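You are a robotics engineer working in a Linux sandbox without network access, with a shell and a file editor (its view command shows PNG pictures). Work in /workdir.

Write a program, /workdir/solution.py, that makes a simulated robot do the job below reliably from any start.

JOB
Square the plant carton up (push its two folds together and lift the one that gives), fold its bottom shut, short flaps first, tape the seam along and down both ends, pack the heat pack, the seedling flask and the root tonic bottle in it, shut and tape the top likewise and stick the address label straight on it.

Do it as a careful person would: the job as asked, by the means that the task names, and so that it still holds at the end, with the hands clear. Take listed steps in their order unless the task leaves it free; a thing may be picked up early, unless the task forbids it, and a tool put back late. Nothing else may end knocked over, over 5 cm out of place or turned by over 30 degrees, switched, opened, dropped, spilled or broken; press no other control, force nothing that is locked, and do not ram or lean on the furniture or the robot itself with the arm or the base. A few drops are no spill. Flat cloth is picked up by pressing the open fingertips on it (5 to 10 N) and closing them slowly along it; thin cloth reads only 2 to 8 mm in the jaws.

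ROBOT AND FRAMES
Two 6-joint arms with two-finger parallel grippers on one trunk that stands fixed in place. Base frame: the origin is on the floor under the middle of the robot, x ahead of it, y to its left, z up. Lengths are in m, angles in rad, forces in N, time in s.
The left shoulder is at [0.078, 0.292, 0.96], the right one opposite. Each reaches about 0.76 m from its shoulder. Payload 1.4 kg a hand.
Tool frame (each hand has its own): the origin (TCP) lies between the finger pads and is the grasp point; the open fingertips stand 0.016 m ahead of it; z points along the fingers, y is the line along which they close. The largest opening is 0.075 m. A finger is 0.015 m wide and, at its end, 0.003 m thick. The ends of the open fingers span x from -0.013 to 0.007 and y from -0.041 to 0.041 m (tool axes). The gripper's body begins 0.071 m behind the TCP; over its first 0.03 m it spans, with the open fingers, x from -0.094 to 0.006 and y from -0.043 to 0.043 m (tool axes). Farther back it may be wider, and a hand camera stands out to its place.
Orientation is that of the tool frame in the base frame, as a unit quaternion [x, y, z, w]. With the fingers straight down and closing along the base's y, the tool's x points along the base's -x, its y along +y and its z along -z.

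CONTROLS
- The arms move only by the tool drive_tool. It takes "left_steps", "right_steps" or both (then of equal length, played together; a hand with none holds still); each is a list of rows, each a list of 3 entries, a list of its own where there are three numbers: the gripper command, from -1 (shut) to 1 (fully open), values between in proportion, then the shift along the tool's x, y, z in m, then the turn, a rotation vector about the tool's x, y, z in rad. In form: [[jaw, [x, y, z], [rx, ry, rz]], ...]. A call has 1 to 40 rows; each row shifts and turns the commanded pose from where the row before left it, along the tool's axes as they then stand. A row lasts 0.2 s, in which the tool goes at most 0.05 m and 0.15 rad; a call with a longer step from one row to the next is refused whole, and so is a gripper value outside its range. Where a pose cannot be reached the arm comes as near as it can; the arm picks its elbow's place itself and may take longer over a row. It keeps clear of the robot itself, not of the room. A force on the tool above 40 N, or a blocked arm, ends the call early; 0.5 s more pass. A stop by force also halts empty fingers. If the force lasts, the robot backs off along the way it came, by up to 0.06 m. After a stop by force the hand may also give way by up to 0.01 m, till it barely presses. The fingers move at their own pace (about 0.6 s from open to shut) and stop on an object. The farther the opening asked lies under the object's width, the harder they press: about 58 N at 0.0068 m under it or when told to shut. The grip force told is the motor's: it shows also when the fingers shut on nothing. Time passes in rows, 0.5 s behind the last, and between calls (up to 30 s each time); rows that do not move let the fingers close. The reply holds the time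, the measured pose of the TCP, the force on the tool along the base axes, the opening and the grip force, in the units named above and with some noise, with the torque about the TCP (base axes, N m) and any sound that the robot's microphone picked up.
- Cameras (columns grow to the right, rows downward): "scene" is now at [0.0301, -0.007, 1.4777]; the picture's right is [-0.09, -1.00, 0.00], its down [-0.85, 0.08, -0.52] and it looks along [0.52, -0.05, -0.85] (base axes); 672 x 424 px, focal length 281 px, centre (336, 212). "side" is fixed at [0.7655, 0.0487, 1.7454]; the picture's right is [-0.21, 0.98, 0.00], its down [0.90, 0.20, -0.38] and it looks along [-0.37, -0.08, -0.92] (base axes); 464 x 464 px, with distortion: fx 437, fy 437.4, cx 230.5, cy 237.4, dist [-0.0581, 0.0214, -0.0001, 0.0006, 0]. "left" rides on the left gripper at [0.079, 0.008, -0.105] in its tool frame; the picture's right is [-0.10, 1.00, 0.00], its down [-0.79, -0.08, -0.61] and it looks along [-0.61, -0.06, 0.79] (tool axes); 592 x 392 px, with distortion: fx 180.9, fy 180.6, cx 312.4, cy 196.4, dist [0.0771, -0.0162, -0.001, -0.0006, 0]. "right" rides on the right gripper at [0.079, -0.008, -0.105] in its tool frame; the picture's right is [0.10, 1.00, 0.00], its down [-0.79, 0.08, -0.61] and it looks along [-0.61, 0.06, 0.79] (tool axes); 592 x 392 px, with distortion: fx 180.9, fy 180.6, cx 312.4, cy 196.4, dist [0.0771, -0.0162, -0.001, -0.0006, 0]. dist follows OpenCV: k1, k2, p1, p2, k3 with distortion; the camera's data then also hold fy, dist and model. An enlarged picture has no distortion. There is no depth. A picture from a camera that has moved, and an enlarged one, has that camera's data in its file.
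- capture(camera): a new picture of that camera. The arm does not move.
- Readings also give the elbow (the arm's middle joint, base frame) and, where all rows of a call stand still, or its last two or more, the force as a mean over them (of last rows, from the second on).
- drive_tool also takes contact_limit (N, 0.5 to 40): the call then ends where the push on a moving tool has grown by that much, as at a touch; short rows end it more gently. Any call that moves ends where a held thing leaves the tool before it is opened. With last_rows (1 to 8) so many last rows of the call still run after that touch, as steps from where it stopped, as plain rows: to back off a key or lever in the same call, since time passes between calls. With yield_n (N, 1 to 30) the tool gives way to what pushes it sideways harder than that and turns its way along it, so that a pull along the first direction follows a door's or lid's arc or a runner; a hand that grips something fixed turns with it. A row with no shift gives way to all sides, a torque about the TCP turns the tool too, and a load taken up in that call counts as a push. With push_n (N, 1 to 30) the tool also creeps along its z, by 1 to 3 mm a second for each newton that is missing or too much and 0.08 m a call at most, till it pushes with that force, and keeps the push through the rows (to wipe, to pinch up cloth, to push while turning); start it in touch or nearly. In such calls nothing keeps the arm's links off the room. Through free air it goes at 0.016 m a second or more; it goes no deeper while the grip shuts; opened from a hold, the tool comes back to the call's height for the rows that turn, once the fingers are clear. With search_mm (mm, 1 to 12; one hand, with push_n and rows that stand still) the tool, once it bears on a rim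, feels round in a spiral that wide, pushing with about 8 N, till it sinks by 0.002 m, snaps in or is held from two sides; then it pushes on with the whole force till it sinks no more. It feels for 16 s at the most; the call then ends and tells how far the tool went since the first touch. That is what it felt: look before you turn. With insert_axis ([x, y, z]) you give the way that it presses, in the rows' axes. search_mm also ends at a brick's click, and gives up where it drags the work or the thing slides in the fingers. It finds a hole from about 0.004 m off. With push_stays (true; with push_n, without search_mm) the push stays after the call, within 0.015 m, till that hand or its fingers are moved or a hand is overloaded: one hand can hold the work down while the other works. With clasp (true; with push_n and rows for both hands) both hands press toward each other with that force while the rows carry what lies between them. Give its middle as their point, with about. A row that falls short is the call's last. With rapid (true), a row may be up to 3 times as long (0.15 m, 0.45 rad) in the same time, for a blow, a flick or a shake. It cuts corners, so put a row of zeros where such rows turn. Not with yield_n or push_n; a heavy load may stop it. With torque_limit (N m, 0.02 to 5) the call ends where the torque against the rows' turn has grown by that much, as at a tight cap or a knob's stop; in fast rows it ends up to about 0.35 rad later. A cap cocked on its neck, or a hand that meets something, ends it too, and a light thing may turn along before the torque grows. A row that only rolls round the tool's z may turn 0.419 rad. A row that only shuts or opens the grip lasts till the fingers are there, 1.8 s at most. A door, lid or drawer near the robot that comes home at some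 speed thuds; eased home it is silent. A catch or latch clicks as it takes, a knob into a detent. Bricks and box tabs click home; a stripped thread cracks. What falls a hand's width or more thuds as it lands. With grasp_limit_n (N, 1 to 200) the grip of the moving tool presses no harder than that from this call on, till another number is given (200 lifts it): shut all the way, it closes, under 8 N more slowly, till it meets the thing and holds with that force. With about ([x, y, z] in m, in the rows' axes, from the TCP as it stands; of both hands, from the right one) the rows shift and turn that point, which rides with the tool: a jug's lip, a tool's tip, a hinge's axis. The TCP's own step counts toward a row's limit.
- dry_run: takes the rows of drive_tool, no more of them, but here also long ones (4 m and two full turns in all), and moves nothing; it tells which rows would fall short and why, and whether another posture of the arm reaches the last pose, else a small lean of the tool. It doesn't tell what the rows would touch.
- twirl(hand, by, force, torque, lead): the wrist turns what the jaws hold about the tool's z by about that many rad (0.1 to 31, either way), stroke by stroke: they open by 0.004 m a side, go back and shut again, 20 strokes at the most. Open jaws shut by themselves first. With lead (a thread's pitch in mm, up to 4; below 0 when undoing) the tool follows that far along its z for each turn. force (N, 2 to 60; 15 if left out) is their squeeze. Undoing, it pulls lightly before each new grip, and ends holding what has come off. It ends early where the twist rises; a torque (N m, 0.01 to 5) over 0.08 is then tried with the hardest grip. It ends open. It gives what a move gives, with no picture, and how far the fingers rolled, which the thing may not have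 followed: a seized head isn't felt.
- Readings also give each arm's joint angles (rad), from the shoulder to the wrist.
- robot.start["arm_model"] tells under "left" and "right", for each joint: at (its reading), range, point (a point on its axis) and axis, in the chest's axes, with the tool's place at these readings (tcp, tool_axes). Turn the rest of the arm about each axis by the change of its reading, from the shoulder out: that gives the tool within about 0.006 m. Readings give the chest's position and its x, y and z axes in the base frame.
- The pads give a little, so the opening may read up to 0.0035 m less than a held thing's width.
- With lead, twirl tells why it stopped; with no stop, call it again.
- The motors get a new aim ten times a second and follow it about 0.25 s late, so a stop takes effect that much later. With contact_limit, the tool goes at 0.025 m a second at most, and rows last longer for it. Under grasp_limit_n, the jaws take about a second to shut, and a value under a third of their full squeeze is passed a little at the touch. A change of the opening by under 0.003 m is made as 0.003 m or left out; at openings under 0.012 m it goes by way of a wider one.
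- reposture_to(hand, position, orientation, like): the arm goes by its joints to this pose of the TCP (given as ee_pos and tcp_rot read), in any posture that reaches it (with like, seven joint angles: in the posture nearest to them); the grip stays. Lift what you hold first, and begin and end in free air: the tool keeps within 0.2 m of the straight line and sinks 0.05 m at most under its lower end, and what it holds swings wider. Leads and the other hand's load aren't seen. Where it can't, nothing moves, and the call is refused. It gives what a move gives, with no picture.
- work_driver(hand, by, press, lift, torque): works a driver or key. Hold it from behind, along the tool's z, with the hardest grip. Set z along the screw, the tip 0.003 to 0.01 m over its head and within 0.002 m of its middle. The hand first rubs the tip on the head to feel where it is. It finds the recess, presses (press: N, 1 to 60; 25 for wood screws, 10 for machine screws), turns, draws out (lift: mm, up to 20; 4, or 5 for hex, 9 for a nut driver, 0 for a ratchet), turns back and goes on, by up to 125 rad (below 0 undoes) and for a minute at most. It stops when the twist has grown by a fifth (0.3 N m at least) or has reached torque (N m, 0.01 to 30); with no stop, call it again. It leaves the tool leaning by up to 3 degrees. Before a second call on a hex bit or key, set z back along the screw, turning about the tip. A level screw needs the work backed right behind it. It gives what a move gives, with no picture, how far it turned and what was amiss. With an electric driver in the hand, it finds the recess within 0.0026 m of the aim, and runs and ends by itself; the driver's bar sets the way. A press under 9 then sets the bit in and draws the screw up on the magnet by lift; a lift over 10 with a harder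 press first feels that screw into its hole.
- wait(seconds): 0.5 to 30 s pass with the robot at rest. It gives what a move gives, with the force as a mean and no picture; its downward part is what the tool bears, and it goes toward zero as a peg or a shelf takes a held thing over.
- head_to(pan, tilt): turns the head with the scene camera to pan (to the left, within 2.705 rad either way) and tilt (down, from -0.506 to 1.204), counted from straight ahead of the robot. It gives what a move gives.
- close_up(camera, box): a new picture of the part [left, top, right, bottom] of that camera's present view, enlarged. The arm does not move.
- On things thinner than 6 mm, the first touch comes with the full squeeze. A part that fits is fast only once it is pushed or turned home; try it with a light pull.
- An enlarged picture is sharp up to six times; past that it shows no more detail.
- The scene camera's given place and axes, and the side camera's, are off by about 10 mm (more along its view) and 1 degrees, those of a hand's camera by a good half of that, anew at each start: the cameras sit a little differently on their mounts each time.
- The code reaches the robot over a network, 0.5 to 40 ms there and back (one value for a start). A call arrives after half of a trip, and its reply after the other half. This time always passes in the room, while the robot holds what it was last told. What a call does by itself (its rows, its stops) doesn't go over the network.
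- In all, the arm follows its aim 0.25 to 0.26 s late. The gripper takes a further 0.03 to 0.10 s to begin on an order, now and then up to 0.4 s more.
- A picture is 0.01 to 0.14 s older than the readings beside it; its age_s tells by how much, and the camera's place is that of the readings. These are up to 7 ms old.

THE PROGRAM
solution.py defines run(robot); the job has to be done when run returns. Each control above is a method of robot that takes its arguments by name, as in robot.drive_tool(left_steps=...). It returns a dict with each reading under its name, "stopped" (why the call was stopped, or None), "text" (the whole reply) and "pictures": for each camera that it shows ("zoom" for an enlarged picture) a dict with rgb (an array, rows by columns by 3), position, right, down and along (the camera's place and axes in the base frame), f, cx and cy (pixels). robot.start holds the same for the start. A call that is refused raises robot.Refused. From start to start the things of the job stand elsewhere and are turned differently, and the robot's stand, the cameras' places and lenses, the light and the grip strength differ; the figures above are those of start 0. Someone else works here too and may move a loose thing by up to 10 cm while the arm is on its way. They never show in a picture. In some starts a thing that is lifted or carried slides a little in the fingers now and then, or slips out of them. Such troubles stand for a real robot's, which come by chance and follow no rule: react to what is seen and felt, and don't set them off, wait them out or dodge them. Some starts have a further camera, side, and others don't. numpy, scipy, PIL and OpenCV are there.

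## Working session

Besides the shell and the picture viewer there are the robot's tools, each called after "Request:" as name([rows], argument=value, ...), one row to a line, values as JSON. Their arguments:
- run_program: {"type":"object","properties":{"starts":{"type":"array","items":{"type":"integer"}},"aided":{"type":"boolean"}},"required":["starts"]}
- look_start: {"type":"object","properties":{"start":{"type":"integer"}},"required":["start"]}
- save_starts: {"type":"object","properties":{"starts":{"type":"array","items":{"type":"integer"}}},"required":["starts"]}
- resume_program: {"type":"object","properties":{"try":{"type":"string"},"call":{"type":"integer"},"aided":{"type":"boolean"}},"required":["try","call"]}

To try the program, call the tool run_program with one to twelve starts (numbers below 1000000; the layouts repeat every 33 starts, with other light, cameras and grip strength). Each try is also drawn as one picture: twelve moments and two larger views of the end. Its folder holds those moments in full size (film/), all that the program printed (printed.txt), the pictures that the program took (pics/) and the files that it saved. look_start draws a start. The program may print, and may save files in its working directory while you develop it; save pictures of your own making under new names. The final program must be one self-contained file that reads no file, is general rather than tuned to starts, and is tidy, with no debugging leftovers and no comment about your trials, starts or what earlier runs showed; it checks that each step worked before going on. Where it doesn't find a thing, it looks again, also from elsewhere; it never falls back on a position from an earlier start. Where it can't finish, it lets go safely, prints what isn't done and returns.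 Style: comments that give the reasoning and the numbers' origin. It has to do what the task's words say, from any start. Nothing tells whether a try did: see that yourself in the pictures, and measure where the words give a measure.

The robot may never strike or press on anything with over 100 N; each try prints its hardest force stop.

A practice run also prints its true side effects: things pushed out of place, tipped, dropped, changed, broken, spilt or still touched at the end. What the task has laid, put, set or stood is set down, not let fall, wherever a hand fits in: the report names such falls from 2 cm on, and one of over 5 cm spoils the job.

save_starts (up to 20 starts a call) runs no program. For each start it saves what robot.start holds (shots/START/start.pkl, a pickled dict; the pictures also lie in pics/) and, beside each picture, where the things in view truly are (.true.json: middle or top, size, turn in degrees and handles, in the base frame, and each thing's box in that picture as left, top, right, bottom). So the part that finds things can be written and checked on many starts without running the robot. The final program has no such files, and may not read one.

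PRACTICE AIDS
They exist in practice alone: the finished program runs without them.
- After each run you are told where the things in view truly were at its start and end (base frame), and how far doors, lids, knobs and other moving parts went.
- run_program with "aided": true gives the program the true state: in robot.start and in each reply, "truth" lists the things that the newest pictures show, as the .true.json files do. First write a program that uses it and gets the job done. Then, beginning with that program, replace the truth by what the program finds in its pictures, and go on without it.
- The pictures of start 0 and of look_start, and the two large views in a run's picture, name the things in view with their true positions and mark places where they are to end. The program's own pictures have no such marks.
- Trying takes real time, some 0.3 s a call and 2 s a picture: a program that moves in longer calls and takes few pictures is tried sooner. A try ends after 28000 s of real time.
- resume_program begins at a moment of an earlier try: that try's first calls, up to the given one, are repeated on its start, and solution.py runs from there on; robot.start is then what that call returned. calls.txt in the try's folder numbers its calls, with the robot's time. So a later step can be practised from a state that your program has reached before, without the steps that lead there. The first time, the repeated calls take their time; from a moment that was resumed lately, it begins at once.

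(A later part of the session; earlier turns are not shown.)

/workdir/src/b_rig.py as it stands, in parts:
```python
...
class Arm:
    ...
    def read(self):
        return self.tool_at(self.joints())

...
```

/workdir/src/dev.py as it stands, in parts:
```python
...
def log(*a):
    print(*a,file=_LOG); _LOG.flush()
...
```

Request:
run_program(starts=[66,67,68,69,71,72,73,74,76,77], aided=true)

```text
start 66: the program ran to its end; ended at 775 s after 575 calls; force stops 0; side effects: none; picture: runs/101_start66/film.png
truly, at the start (base frame, m): plant carton middle [0.399, 0.044, 0.742], turned -78.0 degrees; heat pack middle [0.641, 0.237, 0.751], turned 24.0 degrees; plant carton inside top [0.351, 0.033, 0.818], turned -78.0 degrees; seedling flask middle [0.361, 0.239, 0.779], turned -95.0 degrees; root tonic bottle middle [0.454, 0.222, 0.781], turned 152.0 degrees; address label middle [0.423, -0.307, 0.815], turned -109.0 degrees; plant carton back bottom flap middle [0.339, -0.122, 0.751], turned to 0.0 degrees (shut 90.0, open 0.0); plant carton front bottom flap middle [0.308, 0.024, 0.742], turned to 0.0 degrees (shut 90.0, open 0.0); plant carton left bottom flap middle [0.304, 0.059, 0.748], turned to 0.0 degrees (shut 90.0, open 0.0); plant carton back wall middle [0.431, -0.103, 0.751], turned to 178.0 degrees (shut 90.0, open 0.0); plant carton left wall middle [0.392, 0.078, 0.748], turned to 2.0 degrees (shut 90.0, open 0.0); plant carton left top flap middle [0.48, 0.097, 0.748], turned to 0.0 degrees (shut 90.0, open 0.0); plant carton front top flap middle [0.491, 0.063, 0.742], turned to 0.0 degrees (shut 90.0, open 0.0); green tape gun middle [0.492, 0.387, 0.769], turned 1.0 degrees; plant carton back top flap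 middle [0.522, -0.083, 0.751], turned to 0.0 degrees (shut 90.0, open 0.0); label feeder middle [0.447, -0.315, 0.777], turned -109.0 degrees
truly, at the end (base frame, m): plant carton middle [0.404, 0.125, 0.871], turned -158.0 degrees; heat pack middle [0.562, 0.392, 0.751], turned 8.0 degrees; plant carton inside top [0.434, 0.054, 0.921], turned -158.0 degrees; seedling flask middle [0.339, 0.393, 0.779], turned -79.0 degrees; root tonic bottle middle [0.477, 0.392, 0.781], turned 166.0 degrees; address label middle [0.423, -0.307, 0.815], turned -109.0 degrees; plant carton right bottom flap middle [0.364, 0.024, 0.923], turned to 90.4 degrees (shut 90.0, open 0.0); plant carton right wall middle [0.328, 0.01, 0.871], turned to 88.3 degrees (shut 90.0, open 0.0); plant carton front bottom flap middle [0.412, 0.105, 0.959], turned to 33.4 degrees (shut 90.0, open 0.0); plant carton back bottom flap middle [0.451, 0.0, 0.959], turned to 32.3 degrees (shut 90.0, open 0.0); plant carton back wall middle [0.459, -0.019, 0.871], turned to 91.7 degrees (shut 90.0, open 0.0); plant carton right top flap middle [0.328, 0.011, 0.781], turned to -0.2 degrees (shut 90.0, open 0.0); plant carton left bottom flap middle [0.499, 0.082, 0.923], turned to 89.7 degrees (shut 90.0, open 0.0); plant carton front top flap middle [0.404, 0.125, 0.778], turned to -0.5 degrees (shut 90.0, open 0.0); plant carton back top flap middle [0.457, -0.014, 0.778], turned to 7.6 degrees (shut 90.0, open 0.0); plant carton left wall middle [0.535, 0.096, 0.871], turned to 88.3 degrees (shut 90.0, open 0.0)
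truly, parts that move: plant carton back bottom flap turns from 90 (shut) to 0 (open) degrees: 0 at the start, -6.1 to 70.8 on the way, 32.3 at the end; plant carton front bottom flap turns from 90 (shut) to 0 (open) degrees: 0 at the start, -1 to 70.6 on the way, 33.4 at the end; plant carton left bottom flap turns from 90 (shut) to 0 (open) degrees: 0 at the start, 0 to 153.2 on the way, 89.7 at the end; plant carton back wall turns from 90 (shut) to 0 (open) degrees: 178 at the start, 45 to 178 on the way, 91.7 at the end; plant carton left wall turns from 90 (shut) to 0 (open) degrees: 2 at the start, 2 to 135 on the way, 88.3 at the end; plant carton left top flap turns from 90 (shut) to 0 (open) degrees: 0 at the start, 0 to 0.1 on the way, 0.1 at the end; plant carton front top flap turns from 90 (shut) to 0 (open) degrees: 0 at the start, -2.1 to 7.4 on the way, -0.5 at the end; plant carton back top flap turns from 90 (shut) to 0 (open) degrees: 0 at the start, 0 to 8.1 on the way, 7.6 at the end
EXC <run_path>.Failed: the jaws missed the flap

start 67: the program ran to its end; ended at 583 s after 420 calls; force stops 0; side effects: none; picture: runs/101_start67/film.png
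truly, at the start (base frame, m): plant carton middle [0.481, 0.037, 0.742], turned -90.0 degrees; heat pack middle [0.637, 0.208, 0.751], turned 98.0 degrees; plant carton inside top [0.431, 0.036, 0.818], turned -90.0 degrees; seedling flask middle [0.437, 0.204, 0.779], turned -13.0 degrees; root tonic bottle middle [0.519, 0.197, 0.781], turned 172.0 degrees; address label middle [0.457, -0.308, 0.815], turned -123.0 degrees; plant carton back bottom flap middle [0.388, -0.114, 0.751], turned to 0.0 degrees (shut 90.0, open 0.0); plant carton front bottom flap middle [0.387, 0.036, 0.742], turned to 0.0 degrees (shut 90.0, open 0.0); plant carton back wall middle [0.481, -0.113, 0.751], turned to 178.0 degrees (shut 90.0, open 0.0); plant carton left bottom flap middle [0.391, 0.071, 0.748], turned to 0.0 degrees (shut 90.0, open 0.0); plant carton left wall middle [0.481, 0.072, 0.748], turned to 2.0 degrees (shut 90.0, open 0.0); label feeder middle [0.479, -0.322, 0.777], turned -123.0 degrees; green tape gun middle [0.507, 0.379, 0.769], turned 2.0 degrees; plant carton back top flap middle [0.575, -0.113, 0.751], turned to 0.0 degrees (shut 90.0, open 0.0); plant carton front top flap middle [0.575, 0.037, 0.742], turned to 0.0 degrees (shut 90.0, open 0.0); plant carton left top flap middle [0.57, 0.072, 0.748], turned to 0.0 degrees (shut 90.0, open 0.0)
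truly, at the end (base frame, m): plant carton middle [0.559, 0.327, 0.76], turned -94.0 degrees; heat pack middle [0.563, 0.378, 0.751], turned -176.0 degrees; plant carton inside top [0.509, 0.317, 0.836], turned -94.0 degrees; seedling flask middle [0.336, 0.373, 0.779], turned 6.0 degrees; root tonic bottle middle [0.382, 0.466, 0.759], turned -12.0 degrees; address label middle [0.457, -0.308, 0.815], turned -123.0 degrees; green tape gun middle [0.256, 0.609, 0.769], turned -23.0 degrees; plant carton left bottom flap middle [0.472, 0.368, 0.799], turned to 1.6 degrees (shut 90.0, open 0.0); pot deck middle [0.518, -0.595, 0.754], turned -2.0 degrees; plant carton front bottom flap middle [0.466, 0.333, 0.76], turned to -0.4 degrees (shut 90.0, open 0.0); label feeder middle [0.479, -0.322, 0.777], turned -123.0 degrees; parts block middle [0.408, -0.82, 0.748], turned -90.0 degrees; plant carton left wall middle [0.562, 0.362, 0.8], turned to 22.9 degrees (shut 90.0, open 0.0); level float middle [0.408, -0.863, 0.789], turned -90.0 degrees
truly, parts that move: plant carton back bottom flap turns from 90 (shut) to 0 (open) degrees: 0 at the start, -5.6 to 1.7 on the way, -0.5 at the end; plant carton front bottom flap turns from 90 (shut) to 0 (open) degrees: 0 at the start, -0.4 to 2.6 on the way, -0.4 at the end; plant carton back wall turns from 90 (shut) to 0 (open) degrees: 178 at the start, 83.8 to 178 on the way, 157.1 at the end; plant carton left bottom flap turns from 90 (shut) to 0 (open) degrees: 0 at the start, -1.1 to 1.7 on the way, 1.6 at the end; plant carton left wall turns from 90 (shut) to 0 (open) degrees: 2 at the start, 2 to 96.2 on the way, 22.9 at the end; plant carton back top flap turns from 90 (shut) to 0 (open) degrees: 0 at the start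, -1 to 0 on the way, -0.8 at the end; plant carton front top flap turns from 90 (shut) to 0 (open) degrees: 0 at the start, 0 to 1 on the way, 0.7 at the end; plant carton left top flap turns from 90 (shut) to 0 (open) degrees: 0 at the start, 0 to 0.6 on the way, 0.5 at the end
EXC <run_path>.Failed: the left arm cannot reach where it has to go

start 68: the program ran to its end; ended at 1021 s after 734 calls; force stops 0; side effects: mo gun is still touched; picture: runs/101_start68/film.png
truly, at the start (base frame, m): heat pack middle [0.596, 0.253, 0.751], turned -43.0 degrees; plant carton inside top [0.339, 0.138, 0.818], turned -96.0 degrees; seedling flask middle [0.448, 0.316, 0.779], turned -174.0 degrees; root tonic bottle middle [0.632, 0.163, 0.781], turned 154.0 degrees; address label middle [0.411, -0.302, 0.815], turned -84.0 degrees; plant carton back bottom flap middle [0.279, -0.007, 0.751], turned to 0.0 degrees (shut 90.0, open 0.0); plant carton back wall middle [0.372, -0.016, 0.751], turned to 178.0 degrees (shut 90.0, open 0.0); plant carton left bottom flap middle [0.302, 0.177, 0.748], turned to 0.0 degrees (shut 90.0, open 0.0); plant carton front bottom flap middle [0.295, 0.142, 0.742], turned to 0.0 degrees (shut 90.0, open 0.0); plant carton left wall middle [0.392, 0.168, 0.748], turned to 2.0 degrees (shut 90.0, open 0.0); plant carton back top flap middle [0.466, -0.026, 0.751], turned to 0.0 degrees (shut 90.0, open 0.0); green tape gun middle [0.446, 0.437, 0.769], turned 2.0 degrees; plant carton left top flap middle [0.481, 0.158, 0.748], turned to 0.0 degrees (shut 90.0, open 0.0); plant carton front top flap middle [0.481, 0.123, 0.742], turned to 0.0 degrees (shut 90.0, open 0.0); label feeder middle [0.437, -0.299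, 0.777], turned -84.0 degrees
truly, at the end (base frame, m): plant carton middle [0.408, 0.09, 0.871], turned -151.0 degrees; heat pack middle [0.551, 0.447, 0.751], turned 17.0 degrees; plant carton inside top [0.445, 0.023, 0.921], turned -151.0 degrees; seedling flask middle [0.312, 0.446, 0.779], turned -139.0 degrees; root tonic bottle middle [0.395, 0.448, 0.781], turned -165.0 degrees; address label middle [0.411, -0.302, 0.815], turned -84.0 degrees; green tape gun middle [0.211, 0.677, 0.887], turned -16.0 degrees; plant carton front bottom flap middle [0.423, 0.063, 0.95], turned to 53.2 degrees (shut 90.0, open 0.0); plant carton back bottom flap middle [0.462, -0.021, 0.95], turned to 53.3 degrees (shut 90.0, open 0.0); plant carton left bottom flap middle [0.506, 0.059, 0.923], turned to 89.8 degrees (shut 90.0, open 0.0); plant carton right bottom flap middle [0.379, -0.016, 0.92], turned to 94.2 degrees (shut 90.0, open 0.0); plant carton left wall middle [0.54, 0.076, 0.871], turned to 87.4 degrees (shut 90.0, open 0.0); plant carton back wall middle [0.477, -0.047, 0.871], turned to 92.6 degrees (shut 90.0, open 0.0); plant carton right wall middle [0.345, -0.034, 0.871], turned to 87.4 degrees (shut 90.0, open 0.0); plant carton left top flap middle [0.54, 0.076, 0.782], turned to 0.0 degrees (shut 90.0, open 0.0); plant carton front top flap middle [0.408, 0.089, 0.778], turned to 1.2 degrees (shut 90.0, open 0.0)
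truly, parts that move: plant carton back bottom flap turns from 90 (shut) to 0 (open) degrees: 0 at the start, -6 to 90.3 on the way, 53.3 at the end; plant carton back wall turns from 90 (shut) to 0 (open) degrees: 178 at the start, 45 to 178 on the way, 92.6 at the end; plant carton left bottom flap turns from 90 (shut) to 0 (open) degrees: 0 at the start, 0 to 152.7 on the way, 89.8 at the end; plant carton front bottom flap turns from 90 (shut) to 0 (open) degrees: 0 at the start, -0.5 to 90.3 on the way, 53.2 at the end; plant carton left wall turns from 90 (shut) to 0 (open) degrees: 2 at the start, 2 to 135 on the way, 87.4 at the end; plant carton back top flap turns from 90 (shut) to 0 (open) degrees: 0 at the start, -0.4 to 1.6 on the way, 0.8 at the end; plant carton left top flap turns from 90 (shut) to 0 (open) degrees: 0 at the start, 0 to 0 on the way, 0 at the end; plant carton front top flap turns from 90 (shut) to 0 (open) degrees: 0 at the start, -1.6 to 2.6 on the way, 1.2 at the end
EXC <run_path>.Failed: the long flaps do not shut

start 69: the program ran to its end; ended at 1398 s after 948 calls; force stops 0; side effects: mo gun is still touched; picture: runs/101_start69/film.png
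truly, at the start (base frame, m): plant carton middle [0.432, 0.06, 0.742], turned -57.0 degrees; heat pack middle [0.628, 0.202, 0.751], turned -160.0 degrees; plant carton inside top [0.39, 0.033, 0.818], turned -57.0 degrees; seedling flask middle [0.387, 0.236, 0.779], turned -88.0 degrees; root tonic bottle middle [0.644, 0.113, 0.781], turned -167.0 degrees; address label middle [0.4, -0.296, 0.815], turned -104.0 degrees; plant carton left wall middle [0.412, 0.089, 0.748], turned to 2.0 degrees (shut 90.0, open 0.0); plant carton left top flap middle [0.488, 0.138, 0.748], turned to 0.0 degrees (shut 90.0, open 0.0); plant carton left bottom flap middle [0.337, 0.04, 0.748], turned to 0.0 degrees (shut 90.0, open 0.0); plant carton front bottom flap middle [0.353, 0.009, 0.742], turned to 0.0 degrees (shut 90.0, open 0.0); plant carton front top flap middle [0.51, 0.111, 0.742], turned to 0.0 degrees (shut 90.0, open 0.0); plant carton back bottom flap middle [0.434, -0.117, 0.751], turned to 0.0 degrees (shut 90.0, open 0.0); green tape gun middle [0.494, 0.368, 0.769], turned 0.0 degrees; label feeder middle [0.425, -0.303, 0.777], turned -104.0 degrees; plant carton back wall middle [0.513, -0.066, 0.751], turned to 178.0 degrees (shut 90.0, open 0.0); plant carton back top flap middle [0.592, -0.015, 0.751], turned to 0.0 degrees (shut 90.0, open 0.0)
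truly, at the end (base frame, m): plant carton middle [0.654, 0.31, 0.797], turned -26.0 degrees; heat pack middle [0.654, 0.17, 0.758], turned 154.0 degrees; plant carton inside top [0.621, 0.241, 0.748], turned -26.0 degrees; seedling flask middle [0.611, 0.234, 0.783], turned -173.0 degrees; root tonic bottle middle [0.59, 0.193, 0.784], turned -170.0 degrees; address label middle [0.4, -0.296, 0.815], turned -104.0 degrees; green tape gun middle [0.232, 0.611, 0.863], turned -20.0 degrees; label feeder middle [0.425, -0.303, 0.777], turned -104.0 degrees; pot deck middle [0.518, -0.595, 0.754], turned -2.0 degrees; parts block middle [0.408, -0.82, 0.748], turned -90.0 degrees; level float middle [0.408, -0.863, 0.789], turned -90.0 degrees
truly, parts that move: plant carton left wall turns from 90 (shut) to 0 (open) degrees: 2 at the start, 2 to 135 on the way, 87.5 at the end; plant carton left top flap turns from 90 (shut) to 0 (open) degrees: 0 at the start, -1 to 157.8 on the way, 92.7 at the end; plant carton left bottom flap turns from 90 (shut) to 0 (open) degrees: 0 at the start, 0 to 153.4 on the way, 89.7 at the end; plant carton front bottom flap turns from 90 (shut) to 0 (open) degrees: 0 at the start, -1.5 to 90.3 on the way, 90 at the end; plant carton front top flap turns from 90 (shut) to 0 (open) degrees: 0 at the start, -1.7 to 90.4 on the way, 53.3 at the end; plant carton back bottom flap turns from 90 (shut) to 0 (open) degrees: 0 at the start, -5.2 to 90.4 on the way, 90 at the end; plant carton back wall turns from 90 (shut) to 0 (open) degrees: 178 at the start, 45 to 178 on the way, 92.5 at the end; plant carton back top flap turns from 90 (shut) to 0 (open) degrees: 0 at the start, 0 to 90.4 on the way, 53.3 at the end
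EXC <run_path>.Failed: the right arm cannot reach where it has to go

start 71: the program ran to its end; ended at 829 s after 520 calls; force stops 0; side effects: none; picture: runs/101_start71/film.png
truly, at the start (base frame, m): plant carton middle [0.412, 0.149, 0.742], turned -71.0 degrees; heat pack middle [0.619, 0.342, 0.751], turned 127.0 degrees; plant carton inside top [0.365, 0.132, 0.818], turned -71.0 degrees; seedling flask middle [0.362, 0.359, 0.779], turned 118.0 degrees; root tonic bottle middle [0.492, 0.364, 0.781], turned 79.0 degrees; address label middle [0.459, -0.228, 0.815], turned -71.0 degrees; plant carton back bottom flap middle [0.373, -0.024, 0.751], turned to 0.0 degrees (shut 90.0, open 0.0); plant carton front bottom flap middle [0.324, 0.117, 0.742], turned to 0.0 degrees (shut 90.0, open 0.0); plant carton left bottom flap middle [0.316, 0.152, 0.748], turned to 0.0 degrees (shut 90.0, open 0.0); plant carton back wall middle [0.462, 0.007, 0.751], turned to 178.0 degrees (shut 90.0, open 0.0); plant carton left wall middle [0.4, 0.182, 0.748], turned to 2.0 degrees (shut 90.0, open 0.0); plant carton left top flap middle [0.485, 0.211, 0.748], turned to 0.0 degrees (shut 90.0, open 0.0); plant carton front top flap middle [0.501, 0.18, 0.742], turned to 0.0 degrees (shut 90.0, open 0.0); green tape gun middle [0.549, 0.476, 0.769], turned 1.0 degrees; plant carton back top flap middle [0.55, 0.038, 0.751], turned to 0.0 degrees (shut 90.0, open 0.0); label feeder middle [0.484, -0.22, 0.777], turned -71.0 degrees
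truly, at the end (base frame, m): plant carton middle [0.562, 0.057, 0.854], turned -97.0 degrees; heat pack middle [0.558, 0.464, 0.751], turned -163.0 degrees; plant carton inside top [0.601, -0.025, 0.851], turned -97.0 degrees; seedling flask middle [0.417, 0.484, 0.779], turned 147.0 degrees; root tonic bottle middle [0.336, 0.483, 0.781], turned 125.0 degrees; address label middle [0.459, -0.228, 0.815], turned -71.0 degrees; green tape gun middle [0.255, 0.726, 0.769], turned -19.0 degrees; parts block middle [0.408, -0.72, 0.748], turned -90.0 degrees; level float middle [0.408, -0.763, 0.789], turned -90.0 degrees; pot deck middle [0.518, -0.495, 0.754], turned -2.0 degrees; level tube middle [0.408, -0.812, 0.78], turned -90.0 degrees
truly, parts that move: plant carton back bottom flap turns from 90 (shut) to 0 (open) degrees: 0 at the start, -4.8 to 90.4 on the way, 90.3 at the end; plant carton front bottom flap turns from 90 (shut) to 0 (open) degrees: 0 at the start, -0.4 to 90.4 on the way, 90.3 at the end; plant carton left bottom flap turns from 90 (shut) to 0 (open) degrees: 0 at the start, 0 to 151.8 on the way, 90 at the end; plant carton back wall turns from 90 (shut) to 0 (open) degrees: 178 at the start, 45 to 178 on the way, 92 at the end; plant carton left wall turns from 90 (shut) to 0 (open) degrees: 2 at the start, 2 to 135 on the way, 88 at the end; plant carton left top flap turns from 90 (shut) to 0 (open) degrees: 0 at the start, 0 to 1.3 on the way, 1.1 at the end; plant carton front top flap turns from 90 (shut) to 0 (open) degrees: 0 at the start, -0.8 to 1.8 on the way, 1.2 at the end; plant carton back top flap turns from 90 (shut) to 0 (open) degrees: 0 at the start, 0 to 2 on the way, 0.1 at the end
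EXC <run_path>.Failed: the carton is not to be seen

start 72: the program ran to its end; ended at 569 s after 442 calls; force stops 0; side effects: none; picture: runs/101_start72/film.png
truly, at the start (base frame, m): heat pack middle [0.705, 0.297, 0.751], turned -19.0 degrees; plant carton inside top [0.427, 0.206, 0.818], turned -84.0 degrees; seedling flask middle [0.449, 0.381, 0.779], turned -141.0 degrees; root tonic bottle middle [0.525, 0.404, 0.781], turned -94.0 degrees; address label middle [0.456, -0.205, 0.815], turned -92.0 degrees; plant carton back bottom flap middle [0.398, 0.052, 0.751], turned to 0.0 degrees (shut 90.0, open 0.0); plant carton left bottom flap middle [0.383, 0.237, 0.748], turned to 0.0 degrees (shut 90.0, open 0.0); plant carton front bottom flap middle [0.383, 0.201, 0.742], turned to 0.0 degrees (shut 90.0, open 0.0); plant carton left wall middle [0.473, 0.246, 0.748], turned to 2.0 degrees (shut 90.0, open 0.0); plant carton back wall middle [0.491, 0.062, 0.751], turned to 178.0 degrees (shut 90.0, open 0.0); label feeder middle [0.482, -0.206, 0.777], turned -92.0 degrees; plant carton left top flap middle [0.562, 0.255, 0.748], turned to 0.0 degrees (shut 90.0, open 0.0); plant carton back top flap middle [0.585, 0.071, 0.751], turned to 0.0 degrees (shut 90.0, open 0.0); plant carton front top flap middle [0.57, 0.22, 0.742], turned to 0.0 degrees (shut 90.0, open 0.0); green tape gun middle [0.542, 0.524, 0.769], turned 3.0 degrees
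truly, at the end (base frame, m): plant carton middle [0.508, 0.211, 0.742], turned -85.0 degrees; heat pack middle [0.583, 0.513, 0.751], turned 22.0 degrees; plant carton inside top [0.459, 0.207, 0.818], turned -85.0 degrees; seedling flask middle [0.472, 0.519, 0.779], turned -116.0 degrees; root tonic bottle middle [0.383, 0.532, 0.781], turned -75.0 degrees; address label middle [0.456, -0.205, 0.815], turned -92.0 degrees; plant carton back wall middle [0.522, 0.062, 0.751], turned to 178.0 degrees (shut 90.0, open 0.0); plant carton back bottom flap middle [0.429, 0.053, 0.751], turned to 0.5 degrees (shut 90.0, open 0.0); plant carton back top flap middle [0.616, 0.071, 0.751], turned to 0.0 degrees (shut 90.0, open 0.0); plant carton front bottom flap middle [0.415, 0.203, 0.742], turned to 0.0 degrees (shut 90.0, open 0.0); plant carton left wall middle [0.505, 0.246, 0.748], turned to 2.0 degrees (shut 90.0, open 0.0); plant carton front top flap middle [0.602, 0.22, 0.742], turned to 0.3 degrees (shut 90.0, open 0.0); plant carton left bottom flap middle [0.416, 0.238, 0.748], turned to 0.4 degrees (shut 90.0, open 0.0); plant carton left top flap middle [0.595, 0.254, 0.748], turned to 0.0 degrees (shut 90.0, open 0.0); label feeder middle [0.482, -0.206, 0.777], turned -92.0 degrees; carton leaflet middle [0.898, 0.148, 0.873], turned -83.0 degrees
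truly, parts that move: plant carton back bottom flap turns from 90 (shut) to 0 (open) degrees: 0 at the start, -5 to 0.5 on the way, 0.5 at the end; plant carton left bottom flap turns from 90 (shut) to 0 (open) degrees: 0 at the start, 0 to 0.4 on the way, 0.4 at the end; plant carton front bottom flap turns from 90 (shut) to 0 (open) degrees: 0 at the start, -0.4 to 0.1 on the way, 0 at the end; plant carton left wall turns from 90 (shut) to 0 (open) degrees: 2 at the start, 2 to 2.7 on the way, 2 at the end; plant carton back wall turns from 90 (shut) to 0 (open) degrees: 178 at the start, 177.3 to 178 on the way, 178 at the end; plant carton left top flap turns from 90 (shut) to 0 (open) degrees: 0 at the start, 0 to 0 on the way, 0 at the end; plant carton back top flap turns from 90 (shut) to 0 (open) degrees: 0 at the start, 0 to 0 on the way, 0 at the end; plant carton front top flap turns from 90 (shut) to 0 (open) degrees: 0 at the start, 0 to 0.3 on the way, 0.3 at the end
EXC <run_path>.Failed: stopped in row 3 (right hand): the arm was blocked (hand on something outside); t

start 73: the program ran to its end; ended at 1266 s after 833 calls; force stops 0; side effects: none; picture: runs/101_start73/film.png
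truly, at the start (base frame, m): plant carton middle [0.423, 0.044, 0.742], turned -96.0 degrees; heat pack middle [0.535, 0.23, 0.751], turned 89.0 degrees; plant carton inside top [0.373, 0.049, 0.818], turned -96.0 degrees; seedling flask middle [0.387, 0.239, 0.779], turned 101.0 degrees; root tonic bottle middle [0.465, 0.23, 0.781], turned 10.0 degrees; address label middle [0.601, -0.338, 0.815], turned -94.0 degrees; plant carton back bottom flap middle [0.315, -0.096, 0.751], turned to 0.0 degrees (shut 90.0, open 0.0); plant carton front bottom flap middle [0.329, 0.053, 0.742], turned to 0.0 degrees (shut 90.0, open 0.0); plant carton left bottom flap middle [0.336, 0.088, 0.748], turned to 0.0 degrees (shut 90.0, open 0.0); plant carton back wall middle [0.408, -0.105, 0.751], turned to 178.0 degrees (shut 90.0, open 0.0); plant carton left wall middle [0.426, 0.079, 0.748], turned to 2.0 degrees (shut 90.0, open 0.0); plant carton back top flap middle [0.502, -0.114, 0.751], turned to 0.0 degrees (shut 90.0, open 0.0); plant carton front top flap middle [0.516, 0.035, 0.742], turned to 0.0 degrees (shut 90.0, open 0.0); plant carton left top flap middle [0.515, 0.071, 0.748], turned to 0.0 degrees (shut 90.0, open 0.0); green tape gun middle [0.601, 0.365, 0.769], turned 0.0 degrees
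truly, at the end (base frame, m): plant carton middle [0.656, 0.359, 0.797], turned -113.0 degrees; heat pack middle [0.535, 0.344, 0.758], turned 69.0 degrees; seedling flask middle [0.609, 0.376, 0.783], turned -83.0 degrees; root tonic bottle middle [0.546, 0.418, 0.784], turned -80.0 degrees; address label middle [0.601, -0.338, 0.815], turned -94.0 degrees; green tape gun middle [0.231, 0.61, 0.769], turned -24.0 degrees; plant carton back top flap middle [0.54, 0.402, 0.876], turned to 53.4 degrees (shut 90.0, open 0.0); plant carton back wall middle [0.512, 0.414, 0.797], turned to 92.2 degrees (shut 90.0, open 0.0); pot deck middle [0.518, -0.595, 0.754], turned -2.0 degrees; plant carton right top flap middle [0.554, 0.319, 0.846], turned to 94.6 degrees (shut 90.0, open 0.0); plant carton left top flap middle [0.614, 0.454, 0.846], turned to 95.1 degrees (shut 90.0, open 0.0); plant carton back bottom flap middle [0.547, 0.399, 0.742], turned to 90.0 degrees (shut 90.0, open 0.0); parts block middle [0.408, -0.82, 0.748], turned -90.0 degrees; level float middle [0.408, -0.863, 0.789], turned -90.0 degrees; plant carton left wall middle [0.628, 0.489, 0.797], turned to 87.8 degrees (shut 90.0, open 0.0); plant carton right wall middle [0.54, 0.284, 0.797], turned to 87.8 degrees (shut 90.0, open 0.0)
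truly, parts that move: plant carton back bottom flap turns from 90 (shut) to 0 (open) degrees: 0 at the start, -5.3 to 90.4 on the way, 90 at the end; plant carton front bottom flap turns from 90 (shut) to 0 (open) degrees: 0 at the start, -1.5 to 90.4 on the way, 90 at the end; plant carton left bottom flap turns from 90 (shut) to 0 (open) degrees: 0 at the start, 0 to 154.2 on the way, 89.7 at the end; plant carton back wall turns from 90 (shut) to 0 (open) degrees: 178 at the start, 45 to 178 on the way, 92.2 at the end; plant carton left wall turns from 90 (shut) to 0 (open) degrees: 2 at the start, 2 to 135 on the way, 87.8 at the end; plant carton back top flap turns from 90 (shut) to 0 (open) degrees: 0 at the start, -2.1 to 90.5 on the way, 53.4 at the end; plant carton front top flap turns from 90 (shut) to 0 (open) degrees: 0 at the start, -2.4 to 90.5 on the way, 52.8 at the end; plant carton left top flap turns from 90 (shut) to 0 (open) degrees: 0 at the start, 0 to 161.7 on the way, 95.1 at the end
EXC <run_path>.Failed: the carton is not to be seen

start 74: the program ran to its end; ended at 226 s after 156 calls; force stops 0; side effects: none; picture: runs/101_start74/film.png
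truly, at the start (base frame, m): heat pack middle [0.536, 0.344, 0.751], turned 23.0 degrees; plant carton inside top [0.369, 0.153, 0.818], turned -88.0 degrees; seedling flask middle [0.366, 0.335, 0.779], turned 60.0 degrees; root tonic bottle middle [0.608, 0.262, 0.781], turned -103.0 degrees; address label middle [0.536, -0.249, 0.815], turned -63.0 degrees; plant carton back bottom flap middle [0.329, 0.002, 0.751], turned to 0.0 degrees (shut 90.0, open 0.0); plant carton left bottom flap middle [0.328, 0.187, 0.748], turned to 0.0 degrees (shut 90.0, open 0.0); plant carton front bottom flap middle [0.325, 0.152, 0.742], turned to 0.0 degrees (shut 90.0, open 0.0); plant carton left wall middle [0.418, 0.19, 0.748], turned to 2.0 degrees (shut 90.0, open 0.0); plant carton back wall middle [0.423, 0.005, 0.751], turned to 178.0 degrees (shut 90.0, open 0.0); plant carton left top flap middle [0.508, 0.192, 0.748], turned to 0.0 degrees (shut 90.0, open 0.0); plant carton front top flap middle [0.512, 0.157, 0.742], turned to 0.0 degrees (shut 90.0, open 0.0); plant carton back top flap middle [0.516, 0.007, 0.751], turned to 0.0 degrees (shut 90.0, open 0.0); green tape gun middle [0.489, 0.481, 0.769], turned -1.0 degrees; label feeder middle [0.559, -0.237, 0.777], turned -63.0 degrees
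truly, at the end (base frame, m): heat pack middle [0.536, 0.344, 0.751], turned 23.0 degrees; plant carton inside top [0.369, 0.153, 0.818], turned -88.0 degrees; seedling flask middle [0.366, 0.335, 0.779], turned 60.0 degrees; root tonic bottle middle [0.608, 0.262, 0.781], turned -103.0 degrees; address label middle [0.536, -0.249, 0.815], turned -63.0 degrees; green tape gun middle [0.44, 0.493, 0.767], turned 25.0 degrees; parts block middle [0.408, -0.72, 0.748], turned -90.0 degrees; level float middle [0.408, -0.763, 0.789], turned -90.0 degrees; pot deck middle [0.518, -0.495, 0.754], turned -2.0 degrees; level tube middle [0.408, -0.812, 0.78], turned -90.0 degrees; plant carton left bottom flap middle [0.328, 0.187, 0.748], turned to 0.0 degrees (shut 90.0, open 0.0)
truly, parts that move: plant carton back bottom flap turns from 90 (shut) to 0 (open) degrees: 0 at the start, 0 to 0 on the way, 0 at the end; plant carton left bottom flap turns from 90 (shut) to 0 (open) degrees: 0 at the start, 0 to 0 on the way, 0 at the end; plant carton front bottom flap turns from 90 (shut) to 0 (open) degrees: 0 at the start, 0 to 0 on the way, 0 at the end; plant carton left wall turns from 90 (shut) to 0 (open) degrees: 2 at the start, 2 to 2 on the way, 2 at the end; plant carton back wall turns from 90 (shut) to 0 (open) degrees: 178 at the start, 178 to 178 on the way, 178 at the end; plant carton left top flap turns from 90 (shut) to 0 (open) degrees: 0 at the start, 0 to 0 on the way, 0 at the end; plant carton front top flap turns from 90 (shut) to 0 (open) degrees: 0 at the start, 0 to 0 on the way, 0 at the end; plant carton back top flap turns from 90 (shut) to 0 (open) degrees: 0 at the start, 0 to 0 on the way, 0 at the end
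EXC <run_path>.Failed: the gun is not to be seen

start 76: the program ran to its end; ended at 928 s after 596 calls; force stops 0; side effects: none; picture: runs/101_start76/film.png
truly, at the start (base frame, m): heat pack middle [0.618, 0.335, 0.751], turned -30.0 degrees; plant carton inside top [0.417, 0.129, 0.818], turned -89.0 degrees; seedling flask middle [0.364, 0.305, 0.779], turned 88.0 degrees; root tonic bottle middle [0.471, 0.365, 0.781], turned -93.0 degrees; address label middle [0.493, -0.239, 0.815], turned -84.0 degrees; plant carton back bottom flap middle [0.376, -0.022, 0.751], turned to 0.0 degrees (shut 90.0, open 0.0); plant carton front bottom flap middle [0.373, 0.128, 0.742], turned to 0.0 degrees (shut 90.0, open 0.0); plant carton back wall middle [0.47, -0.02, 0.751], turned to 178.0 degrees (shut 90.0, open 0.0); plant carton left bottom flap middle [0.376, 0.163, 0.748], turned to 0.0 degrees (shut 90.0, open 0.0); plant carton left wall middle [0.466, 0.165, 0.748], turned to 2.0 degrees (shut 90.0, open 0.0); plant carton back top flap middle [0.564, -0.018, 0.751], turned to 0.0 degrees (shut 90.0, open 0.0); label feeder middle [0.519, -0.236, 0.777], turned -84.0 degrees; plant carton front top flap middle [0.561, 0.132, 0.742], turned to 0.0 degrees (shut 90.0, open 0.0); plant carton left top flap middle [0.556, 0.167, 0.748], turned to 0.0 degrees (shut 90.0, open 0.0); green tape gun middle [0.531, 0.478, 0.769], turned 0.0 degrees
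truly, at the end (base frame, m): plant carton middle [0.508, 0.083, 0.854], turned -91.0 degrees; heat pack middle [0.56, 0.493, 0.751], turned 21.0 degrees; plant carton inside top [0.556, 0.006, 0.851], turned -91.0 degrees; seedling flask middle [0.419, 0.493, 0.779], turned 116.0 degrees; root tonic bottle middle [0.342, 0.496, 0.781], turned -54.0 degrees; address label middle [0.493, -0.239, 0.815], turned -84.0 degrees; green tape gun middle [0.249, 0.731, 0.769], turned -18.0 degrees; parts block middle [0.408, -0.72, 0.748], turned -90.0 degrees; level float middle [0.408, -0.763, 0.789], turned -90.0 degrees; pot deck middle [0.518, -0.495, 0.754], turned -2.0 degrees; level tube middle [0.408, -0.812, 0.78], turned -90.0 degrees
truly, parts that move: plant carton back bottom flap turns from 90 (shut) to 0 (open) degrees: 0 at the start, -5 to 90.3 on the way, 90.3 at the end; plant carton front bottom flap turns from 90 (shut) to 0 (open) degrees: 0 at the start, -1.3 to 90.3 on the way, 90.3 at the end; plant carton back wall turns from 90 (shut) to 0 (open) degrees: 178 at the start, 45 to 178 on the way, 92.3 at the end; plant carton left bottom flap turns from 90 (shut) to 0 (open) degrees: 0 at the start, 0 to 151.8 on the way, 90 at the end; plant carton left wall turns from 90 (shut) to 0 (open) degrees: 2 at the start, 2 to 135 on the way, 87.7 at the end; plant carton back top flap turns from 90 (shut) to 0 (open) degrees: 0 at the start, 0 to 2 on the way, 0.3 at the end; plant carton front top flap turns from 90 (shut) to 0 (open) degrees: 0 at the start, -2.1 to 1.4 on the way, 1.1 at the end; plant carton left top flap turns from 90 (shut) to 0 (open) degrees: 0 at the start, -0.1 to 0 on the way, -0.1 at the end
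EXC <run_path>.Failed: the carton is not to be seen

start 77: the program ran to its end; ended at 788 s after 536 calls; force stops 0; side effects: none; picture: runs/101_start77/film.png
truly, at the start (base frame, m): heat pack middle [0.628, 0.355, 0.751], turned -3.0 degrees; plant carton inside top [0.476, 0.17, 0.818], turned -90.0 degrees; seedling flask middle [0.397, 0.357, 0.779], turned -26.0 degrees; root tonic bottle middle [0.544, 0.311, 0.781], turned -164.0 degrees; address label middle [0.563, -0.21, 0.815], turned -90.0 degrees; plant carton back bottom flap middle [0.432, 0.02, 0.751], turned to 0.0 degrees (shut 90.0, open 0.0); plant carton left bottom flap middle [0.436, 0.205, 0.748], turned to 0.0 degrees (shut 90.0, open 0.0); plant carton front bottom flap middle [0.432, 0.17, 0.742], turned to 0.0 degrees (shut 90.0, open 0.0); plant carton left wall middle [0.526, 0.205, 0.748], turned to 2.0 degrees (shut 90.0, open 0.0); plant carton back wall middle [0.526, 0.02, 0.751], turned to 178.0 degrees (shut 90.0, open 0.0); plant carton left top flap middle [0.616, 0.205, 0.748], turned to 0.0 degrees (shut 90.0, open 0.0); green tape gun middle [0.557, 0.479, 0.769], turned 2.0 degrees; plant carton back top flap middle [0.62, 0.02, 0.751], turned to 0.0 degrees (shut 90.0, open 0.0); plant carton front top flap middle [0.62, 0.17, 0.742], turned to 0.0 degrees (shut 90.0, open 0.0); label feeder middle [0.589, -0.21, 0.777], turned -90.0 degrees
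truly, at the end (base frame, m): plant carton middle [0.641, 0.008, 0.854], turned -98.0 degrees; heat pack middle [0.567, 0.489, 0.751], turned 22.0 degrees; plant carton inside top [0.68, -0.075, 0.85], turned -98.0 degrees; seedling flask middle [0.388, 0.488, 0.779], turned 8.0 degrees; root tonic bottle middle [0.468, 0.49, 0.781], turned -145.0 degrees; address label middle [0.563, -0.21, 0.815], turned -90.0 degrees; green tape gun middle [0.308, 0.714, 0.769], turned -23.0 degrees; parts block middle [0.458, -0.72, 0.748], turned -90.0 degrees; level float middle [0.458, -0.763, 0.789], turned -90.0 degrees; level tube middle [0.458, -0.812, 0.78], turned -90.0 degrees; pot deck middle [0.568, -0.495, 0.754], turned -2.0 degrees
truly, parts that move: plant carton back bottom flap turns from 90 (shut) to 0 (open) degrees: 0 at the start, -5.5 to 90.4 on the way, 90.3 at the end; plant carton left bottom flap turns from 90 (shut) to 0 (open) degrees: 0 at the start, 0 to 152.9 on the way, 90 at the end; plant carton front bottom flap turns from 90 (shut) to 0 (open) degrees: 0 at the start, -0.5 to 90.3 on the way, 90.2 at the end; plant carton left wall turns from 90 (shut) to 0 (open) degrees: 2 at the start, 2 to 135 on the way, 87.4 at the end; plant carton back wall turns from 90 (shut) to 0 (open) degrees: 178 at the start, 45 to 178 on the way, 92.6 at the end; plant carton left top flap turns from 90 (shut) to 0 (open) degrees: 0 at the start, 0 to 1.2 on the way, 1.2 at the end; plant carton back top flap turns from 90 (shut) to 0 (open) degrees: 0 at the start, -0.2 to 1.2 on the way, 0.3 at the end; plant carton front top flap turns from 90 (shut) to 0 (open) degrees: 0 at the start, -1.4 to 1.7 on the way, 0.9 at the end
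EXC <run_path>.Failed: the carton is not to be seen
```

```bash
cd /workdir; cat > dg <<'E'
#!/bin/bash
# ./dg RUN : digest of mishaps per start
for d in /workdir/runs/$(printf %03d $1)_start${2:-*}; do
echo -n "$(basename $d | cut -d_ -f2): "
grep -E "=====|MISHAP|Failed|Error|!!" $d/log.txt | grep -v "raise" | awk '/=====/{s=$2;next} {sub(/<run_path>\./,""); gsub(/stopped in /,""); gsub(/  +/," "); x=substr($0,1,70); y=x; gsub(/\[[0-9]+\]|call [0-9]+/,"",y); if(y==last){n++; printf "+"} else {if(s!=ls) printf "\n   S%s ",s; else printf " | "; printf "%s",x}; last=y; ls=s}' | cut -c1-${3:-420}
echo; done
E
chmod +x dg; ./dg 101
```

```text
start66: 
   S1 [100] MISHAP the flask has been moved+
   S7 [438] MISHAP the tape did not take on the near end | [485] MISHAP the jaws missed the flap+++++ | Failed: the jaws missed the flap

start67: 
   S2 [243] MISHAP the carton has been moved
   S3 [268] MISHAP the carton has slipped from between the hands+++++ | Failed: the left arm cannot reach where it has to go

start68:  |  !! call 83 drive_tool row 3 (left hand): the held thing left the tool | [83] MISHAP row 3 (left hand): the held thing left the tool; the comma
   S7  !! call 411 drive_tool row 2 (right hand): the arm was blocked (hand  | [413] MISHAP row 2 (right hand): the arm was blocked (hand on somethin |  !! call 479 drive_tool row 1 (left hand): the arm was blocked; the co | [482] MISHAP row 1 (left hand): the arm was blocked; the commanded pos | [534] MISHAP the long flaps do not shut++++ | Failed: the long flaps do not shut

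start69: 
   S7  !! call 369 drive_tool row 2 (right hand): the arm was blocked (hand  | [371] MISHAP row 2 (right hand): the arm was blocked (hand on somethin
   S9 [528] MISHAP the jaws missed the flap
   S10 [560] MISHAP the heat pack has been moved
   S13 [692] MISHAP the carton has been moved+ | [713] MISHAP the jaws missed the flap
   S16  !! call 818 drive_tool row 2 (right hand): the arm was blocked (hand  | [820] MISHAP row 2 (right hand): the arm was blocked (hand on somethin | [913] MISHAP the tape did not take on the top | Failed: the right arm cannot reach where it has to go

start71: 
   S9 [491] MISHAP the jaws missed the flap+ | Failed: the carton is not to be seen

start72: 
   S2 [241] MISHAP the fingertips did not get into the carton+ |  !! call 323 drive_tool row 3 (right hand): the arm was blocked (hand  | [323] MISHAP row 3 (right hand): the arm was blocked (hand on somethin |  !! call 345 drive_tool row 3 (right hand): the arm was blocked (hand  | [345] MISHAP row 3 (right hand): the arm was blocked (hand on somethin |  !! call 367 drive_tool row 3 (right hand): the arm was blocked

start73: 
   S7  !! call 360 drive_tool row 2 (right hand): the arm was blocked (hand  | [362] MISHAP row 2 (right hand): the arm was blocked (hand on somethin
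   S13 [619] MISHAP the carton has been moved
   S16  !! call 724 drive_tool row 2 (right hand): the arm was blocked (hand  | [726] MISHAP row 2 (right hand): the arm was blocked (hand on somethin | [816] MISHAP the tape did not take on the top | Failed: the carton is not to be seen

start74:  |  !! call 81 drive_tool row 4 (left hand): the held thing left the tool | [81] MISHAP row 4 (left hand): the held thing left the tool; the comma | [111] MISHAP the gun has been moved | Failed: the gun is not to be seen

start76: 
   S2 [223] MISHAP the fingertips did not get into the carton+
   S8 Failed: the carton is not to be seen

start77: 
   S9 [485] MISHAP the jaws missed the flap+ | [527] MISHAP the flap has slipped from the jaws | Failed: the carton is not to be seen
```

```bash
cd /workdir && python3 - <<'E'
import pickle,glob,re
for d in sorted(glob.glob('/workdir/runs/101_*')):
    R={r['n']:r for r in pickle.load(open(d+'/rec.pkl','rb'))}
    out=[]
    for m in re.finditer(r'^\[(\d+)\] pinch ([\d.]+)$',open(d+'/log.txt').read(),re.M):
        r=R[int(m[1])];h='left' if 'left_steps' in r['args'] else 'right'
        out.append('%s%s:%.1f/%.0f'%(m[1],h[0],float(m[2])*1000,r['r'][h+'_gripper_force']))
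    print(d[-2:],' '.join(out))
E
cat src/j_fold.py
```

```text
66 342l:3.1/12 365r:3.1/14 468r:2.2/0 485r:1.9/0 502r:1.9/0 520r:1.9/0 538r:1.9/0 555r:1.9/0 573r:1.9/0
67 
68 348l:3.1/13 370r:3.1/13
69 310l:3.1/13 331r:3.1/14 528l:1.9/0 545l:3.1/14 713r:1.9/0 726r:2.6/58 755l:2.9/14 775r:3.1/14
71 330r:3.0/13 350r:3.2/12 491l:1.7/0 510l:1.7/0
72 
73 300l:3.1/14 320r:3.4/7 515l:3.1/14 634l:3.1/14 666l:3.1/14 686r:3.1/13
74 
76 443r:2.9/27 465r:3.1/14
77 314l:3.1/13 335r:3.4/7 485l:1.7/0 505l:1.7/0 525l:2.0/0


# ---------------------------------------------------------- folding the flaps


def creasing_pose(hand, carton, lean, inward, up):
    """Fingers down astride a short wall, their middle this far inward and up from its rim; the hand leans back by lean."""
    s = SIDE[hand]
    return level_frame(carton) @ tip_pose(vec(-0.015, s * (END - BOARD / 2 - inward), HEIGHT / 2 - BOARD + up),
                                          rot(EY, -lean) @ rot(EX, -s * rad(8)) @ frame(-UP, EY))


class Folding(Squaring):
    """The flaps are worked so that the forces cancel, for the light carton slides or tips under a newton."""

    def right_carton(self, xy, heading):
        """From standing on an end wall: tip it over by the uppermost flap and let it down on its bottom.

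        The flap bends along, which spares the wrist a third of the turn.
        """
        carton, flap = self.carton, RIGHT if self.carton.T[2, 0] < 0 else LEFT
        axis, states = level_frame(carton, 1)[:3, 1], []
        for s in np.linspace(0, 1, 17):
            R = rot(UP, s * s * wrap(heading + math.pi / 2 - heading_of(carton, 1))) @ rot(axis, s * math.pi / 2)
            states.append(Carton(R @ carton.T[:3, :3], carton.T[:2, 3] + s * (np.asarray(xy) - carton.T[:2, 3]), carton.angle, carton.flaps))
            states[-1].flaps[TOP][flap] = rad(24) * s
        room, arm, way = self.plan_pinch(flap, TOP, states, 0.02)
        upright = with_flaps(states[-1], [flap], 0.0)
        self.pinch_flap(arm, way[0])
        self.set_carton(carton, upright)
        self.rig.play({arm: way[1:9]})
        if DEBUG: DEBUG("half")
        self.rig.play({arm: through(arm.aim, way[9:], 0.015)})
        if DEBUG: DEBUG("down")
        if arm.opening() < 0.002:
            raise Mishap("the flap has slipped from the jaws")
        self.leave_flap(arm, upright)

    def crease_long_flap(self, flap, places, goal=None):
        """Pinch the flap and roll it about its crease, pressing down so that the carton does not roll along.

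        That is done at the first of these places that leaves the wrist room; then the carton is slid on to its goal.
        """
        best = (-1.0,)
        for place in places:
            states = [self.carton] + slid(self.carton, *place, 8)
            states += [with_flaps(states[-1], [flap], rad(a)) for a in (*np.linspace(6, 73, 12), 65, 57, 49, 42)]
            states += slid(states[-1], *(goal or place), 8)
            best = max(best, (*self.plan_pinch(flap, self.carton.upper_end(), states, 0.015), states), key=lambda b: b[0])
            note("crease", place, best[0])
            if best[0] > 0.013:
                break
        room, arm, way, states = best
        self.pinch_flap(arm, way[0])
        arm.move(*way[1:9], step=0.012, turn=0.06)
        arm.move(arm.aim, push=-3 * UP)
        self.rig.play({arm: way[9:21]}, {arm: arm.push})
        self.rig.call("wait", seconds=SET_TIME)
        if DEBUG: DEBUG("bent")
        arm.move(*way[21:25])
        arm.move(*way[25:], step=0.012, turn=0.06)
        arm.settle(0.002, 2)
        if DEBUG: DEBUG("back")
        self.leave_flap(arm, states[-1], 0.02)

    def crease_far_flap(self):
        here, flap = self.carton.T[:2, 3], max(LONG_FLAPS, key=lambda flap: flap_frame(self.carton, flap, self.carton.upper_end())[0, 3])
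        self.crease_long_flap(flap, [(here + d, rad(a)) for d in (vec(0, 0), vec(-0.02, 0)) for a in (90, 100, 80)])

    def crease_near_flap(self):
        flap = min(LONG_FLAPS, key=lambda flap: self.carton.flaps[self.carton.upper_end()][flap])
        self.crease_long_flap(flap, [(self.spot(vec(x, 0.01)), rad(a)) for x in (0.46, 0.48, 0.50) for a in (60, 52, 68)],
                              (self.spot(TAPING_SPOT), TAPING_HEADING))

    def bring_carton(self, xy, heading, distance, angle):
        """Slide it, unless it stands within this distance and angle of the place."""
        xy = self.spot(xy)
        for _ in range(3):
            if np.linalg.norm(self.carton.T[:2, 3] - xy) < distance and abs(wrap(2 * (heading_of(self.carton) - heading))) < 2 * angle:
                return
            self.slide_carton(xy, heading)
            self.look_round()

    def fold_short_flaps(self):
        """Fold both short flaps in, and pinch each against its wall so that it stays down."""
        self.bring_carton(FOLDING_SPOT, math.pi / 2, 0.025, rad(10))
        arms, wide, narrow = self.rig.arms, 0.05, 0.018
        way = ((-0.045, 0.04), (wide / 2 - 0.006, 0.04), (wide / 2 - 0.006, -0.035), (narrow / 2 - 0.006, -0.035))
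        leans = {arm: next((lean for lean in np.radians((17, 22, 27)) if
                            min(arm.margin(creasing_pose(arm.hand, self.carton, lean, *p)) for p in way) > 0.08), rad(32)) for arm in arms}

        def go(step, gap, force=0.0, pace=0.01):
            for arm in arms:
                arm.jaw = jaw_for(gap)
            self.rig.move_both(*(creasing_pose(arm.hand, self.carton, leans[arm], *way[step]) for arm in arms), step=pace,
                               pushes=[-force * UP] * 2)

        for arm in arms:
            arm.jaw, arm.push_at = jaw_for(wide), TIP_MIDDLE
            self.travel(arm, creasing_pose(arm.hand, self.carton, leans[arm], *way[0]))
            arm.settle(0.002)
        self.check_carton()
        go(1, wide)
        go(2, wide, 2)
        go(3, narrow, 1, 0.006)
        self.rig.call("wait", seconds=SET_TIME)
        if DEBUG: DEBUG("pinched")
        go(2, wide)
        go(1, wide, pace=0.02)
        self.set_carton(with_flaps(self.carton, SHORT_FLAPS, math.pi / 2))
```

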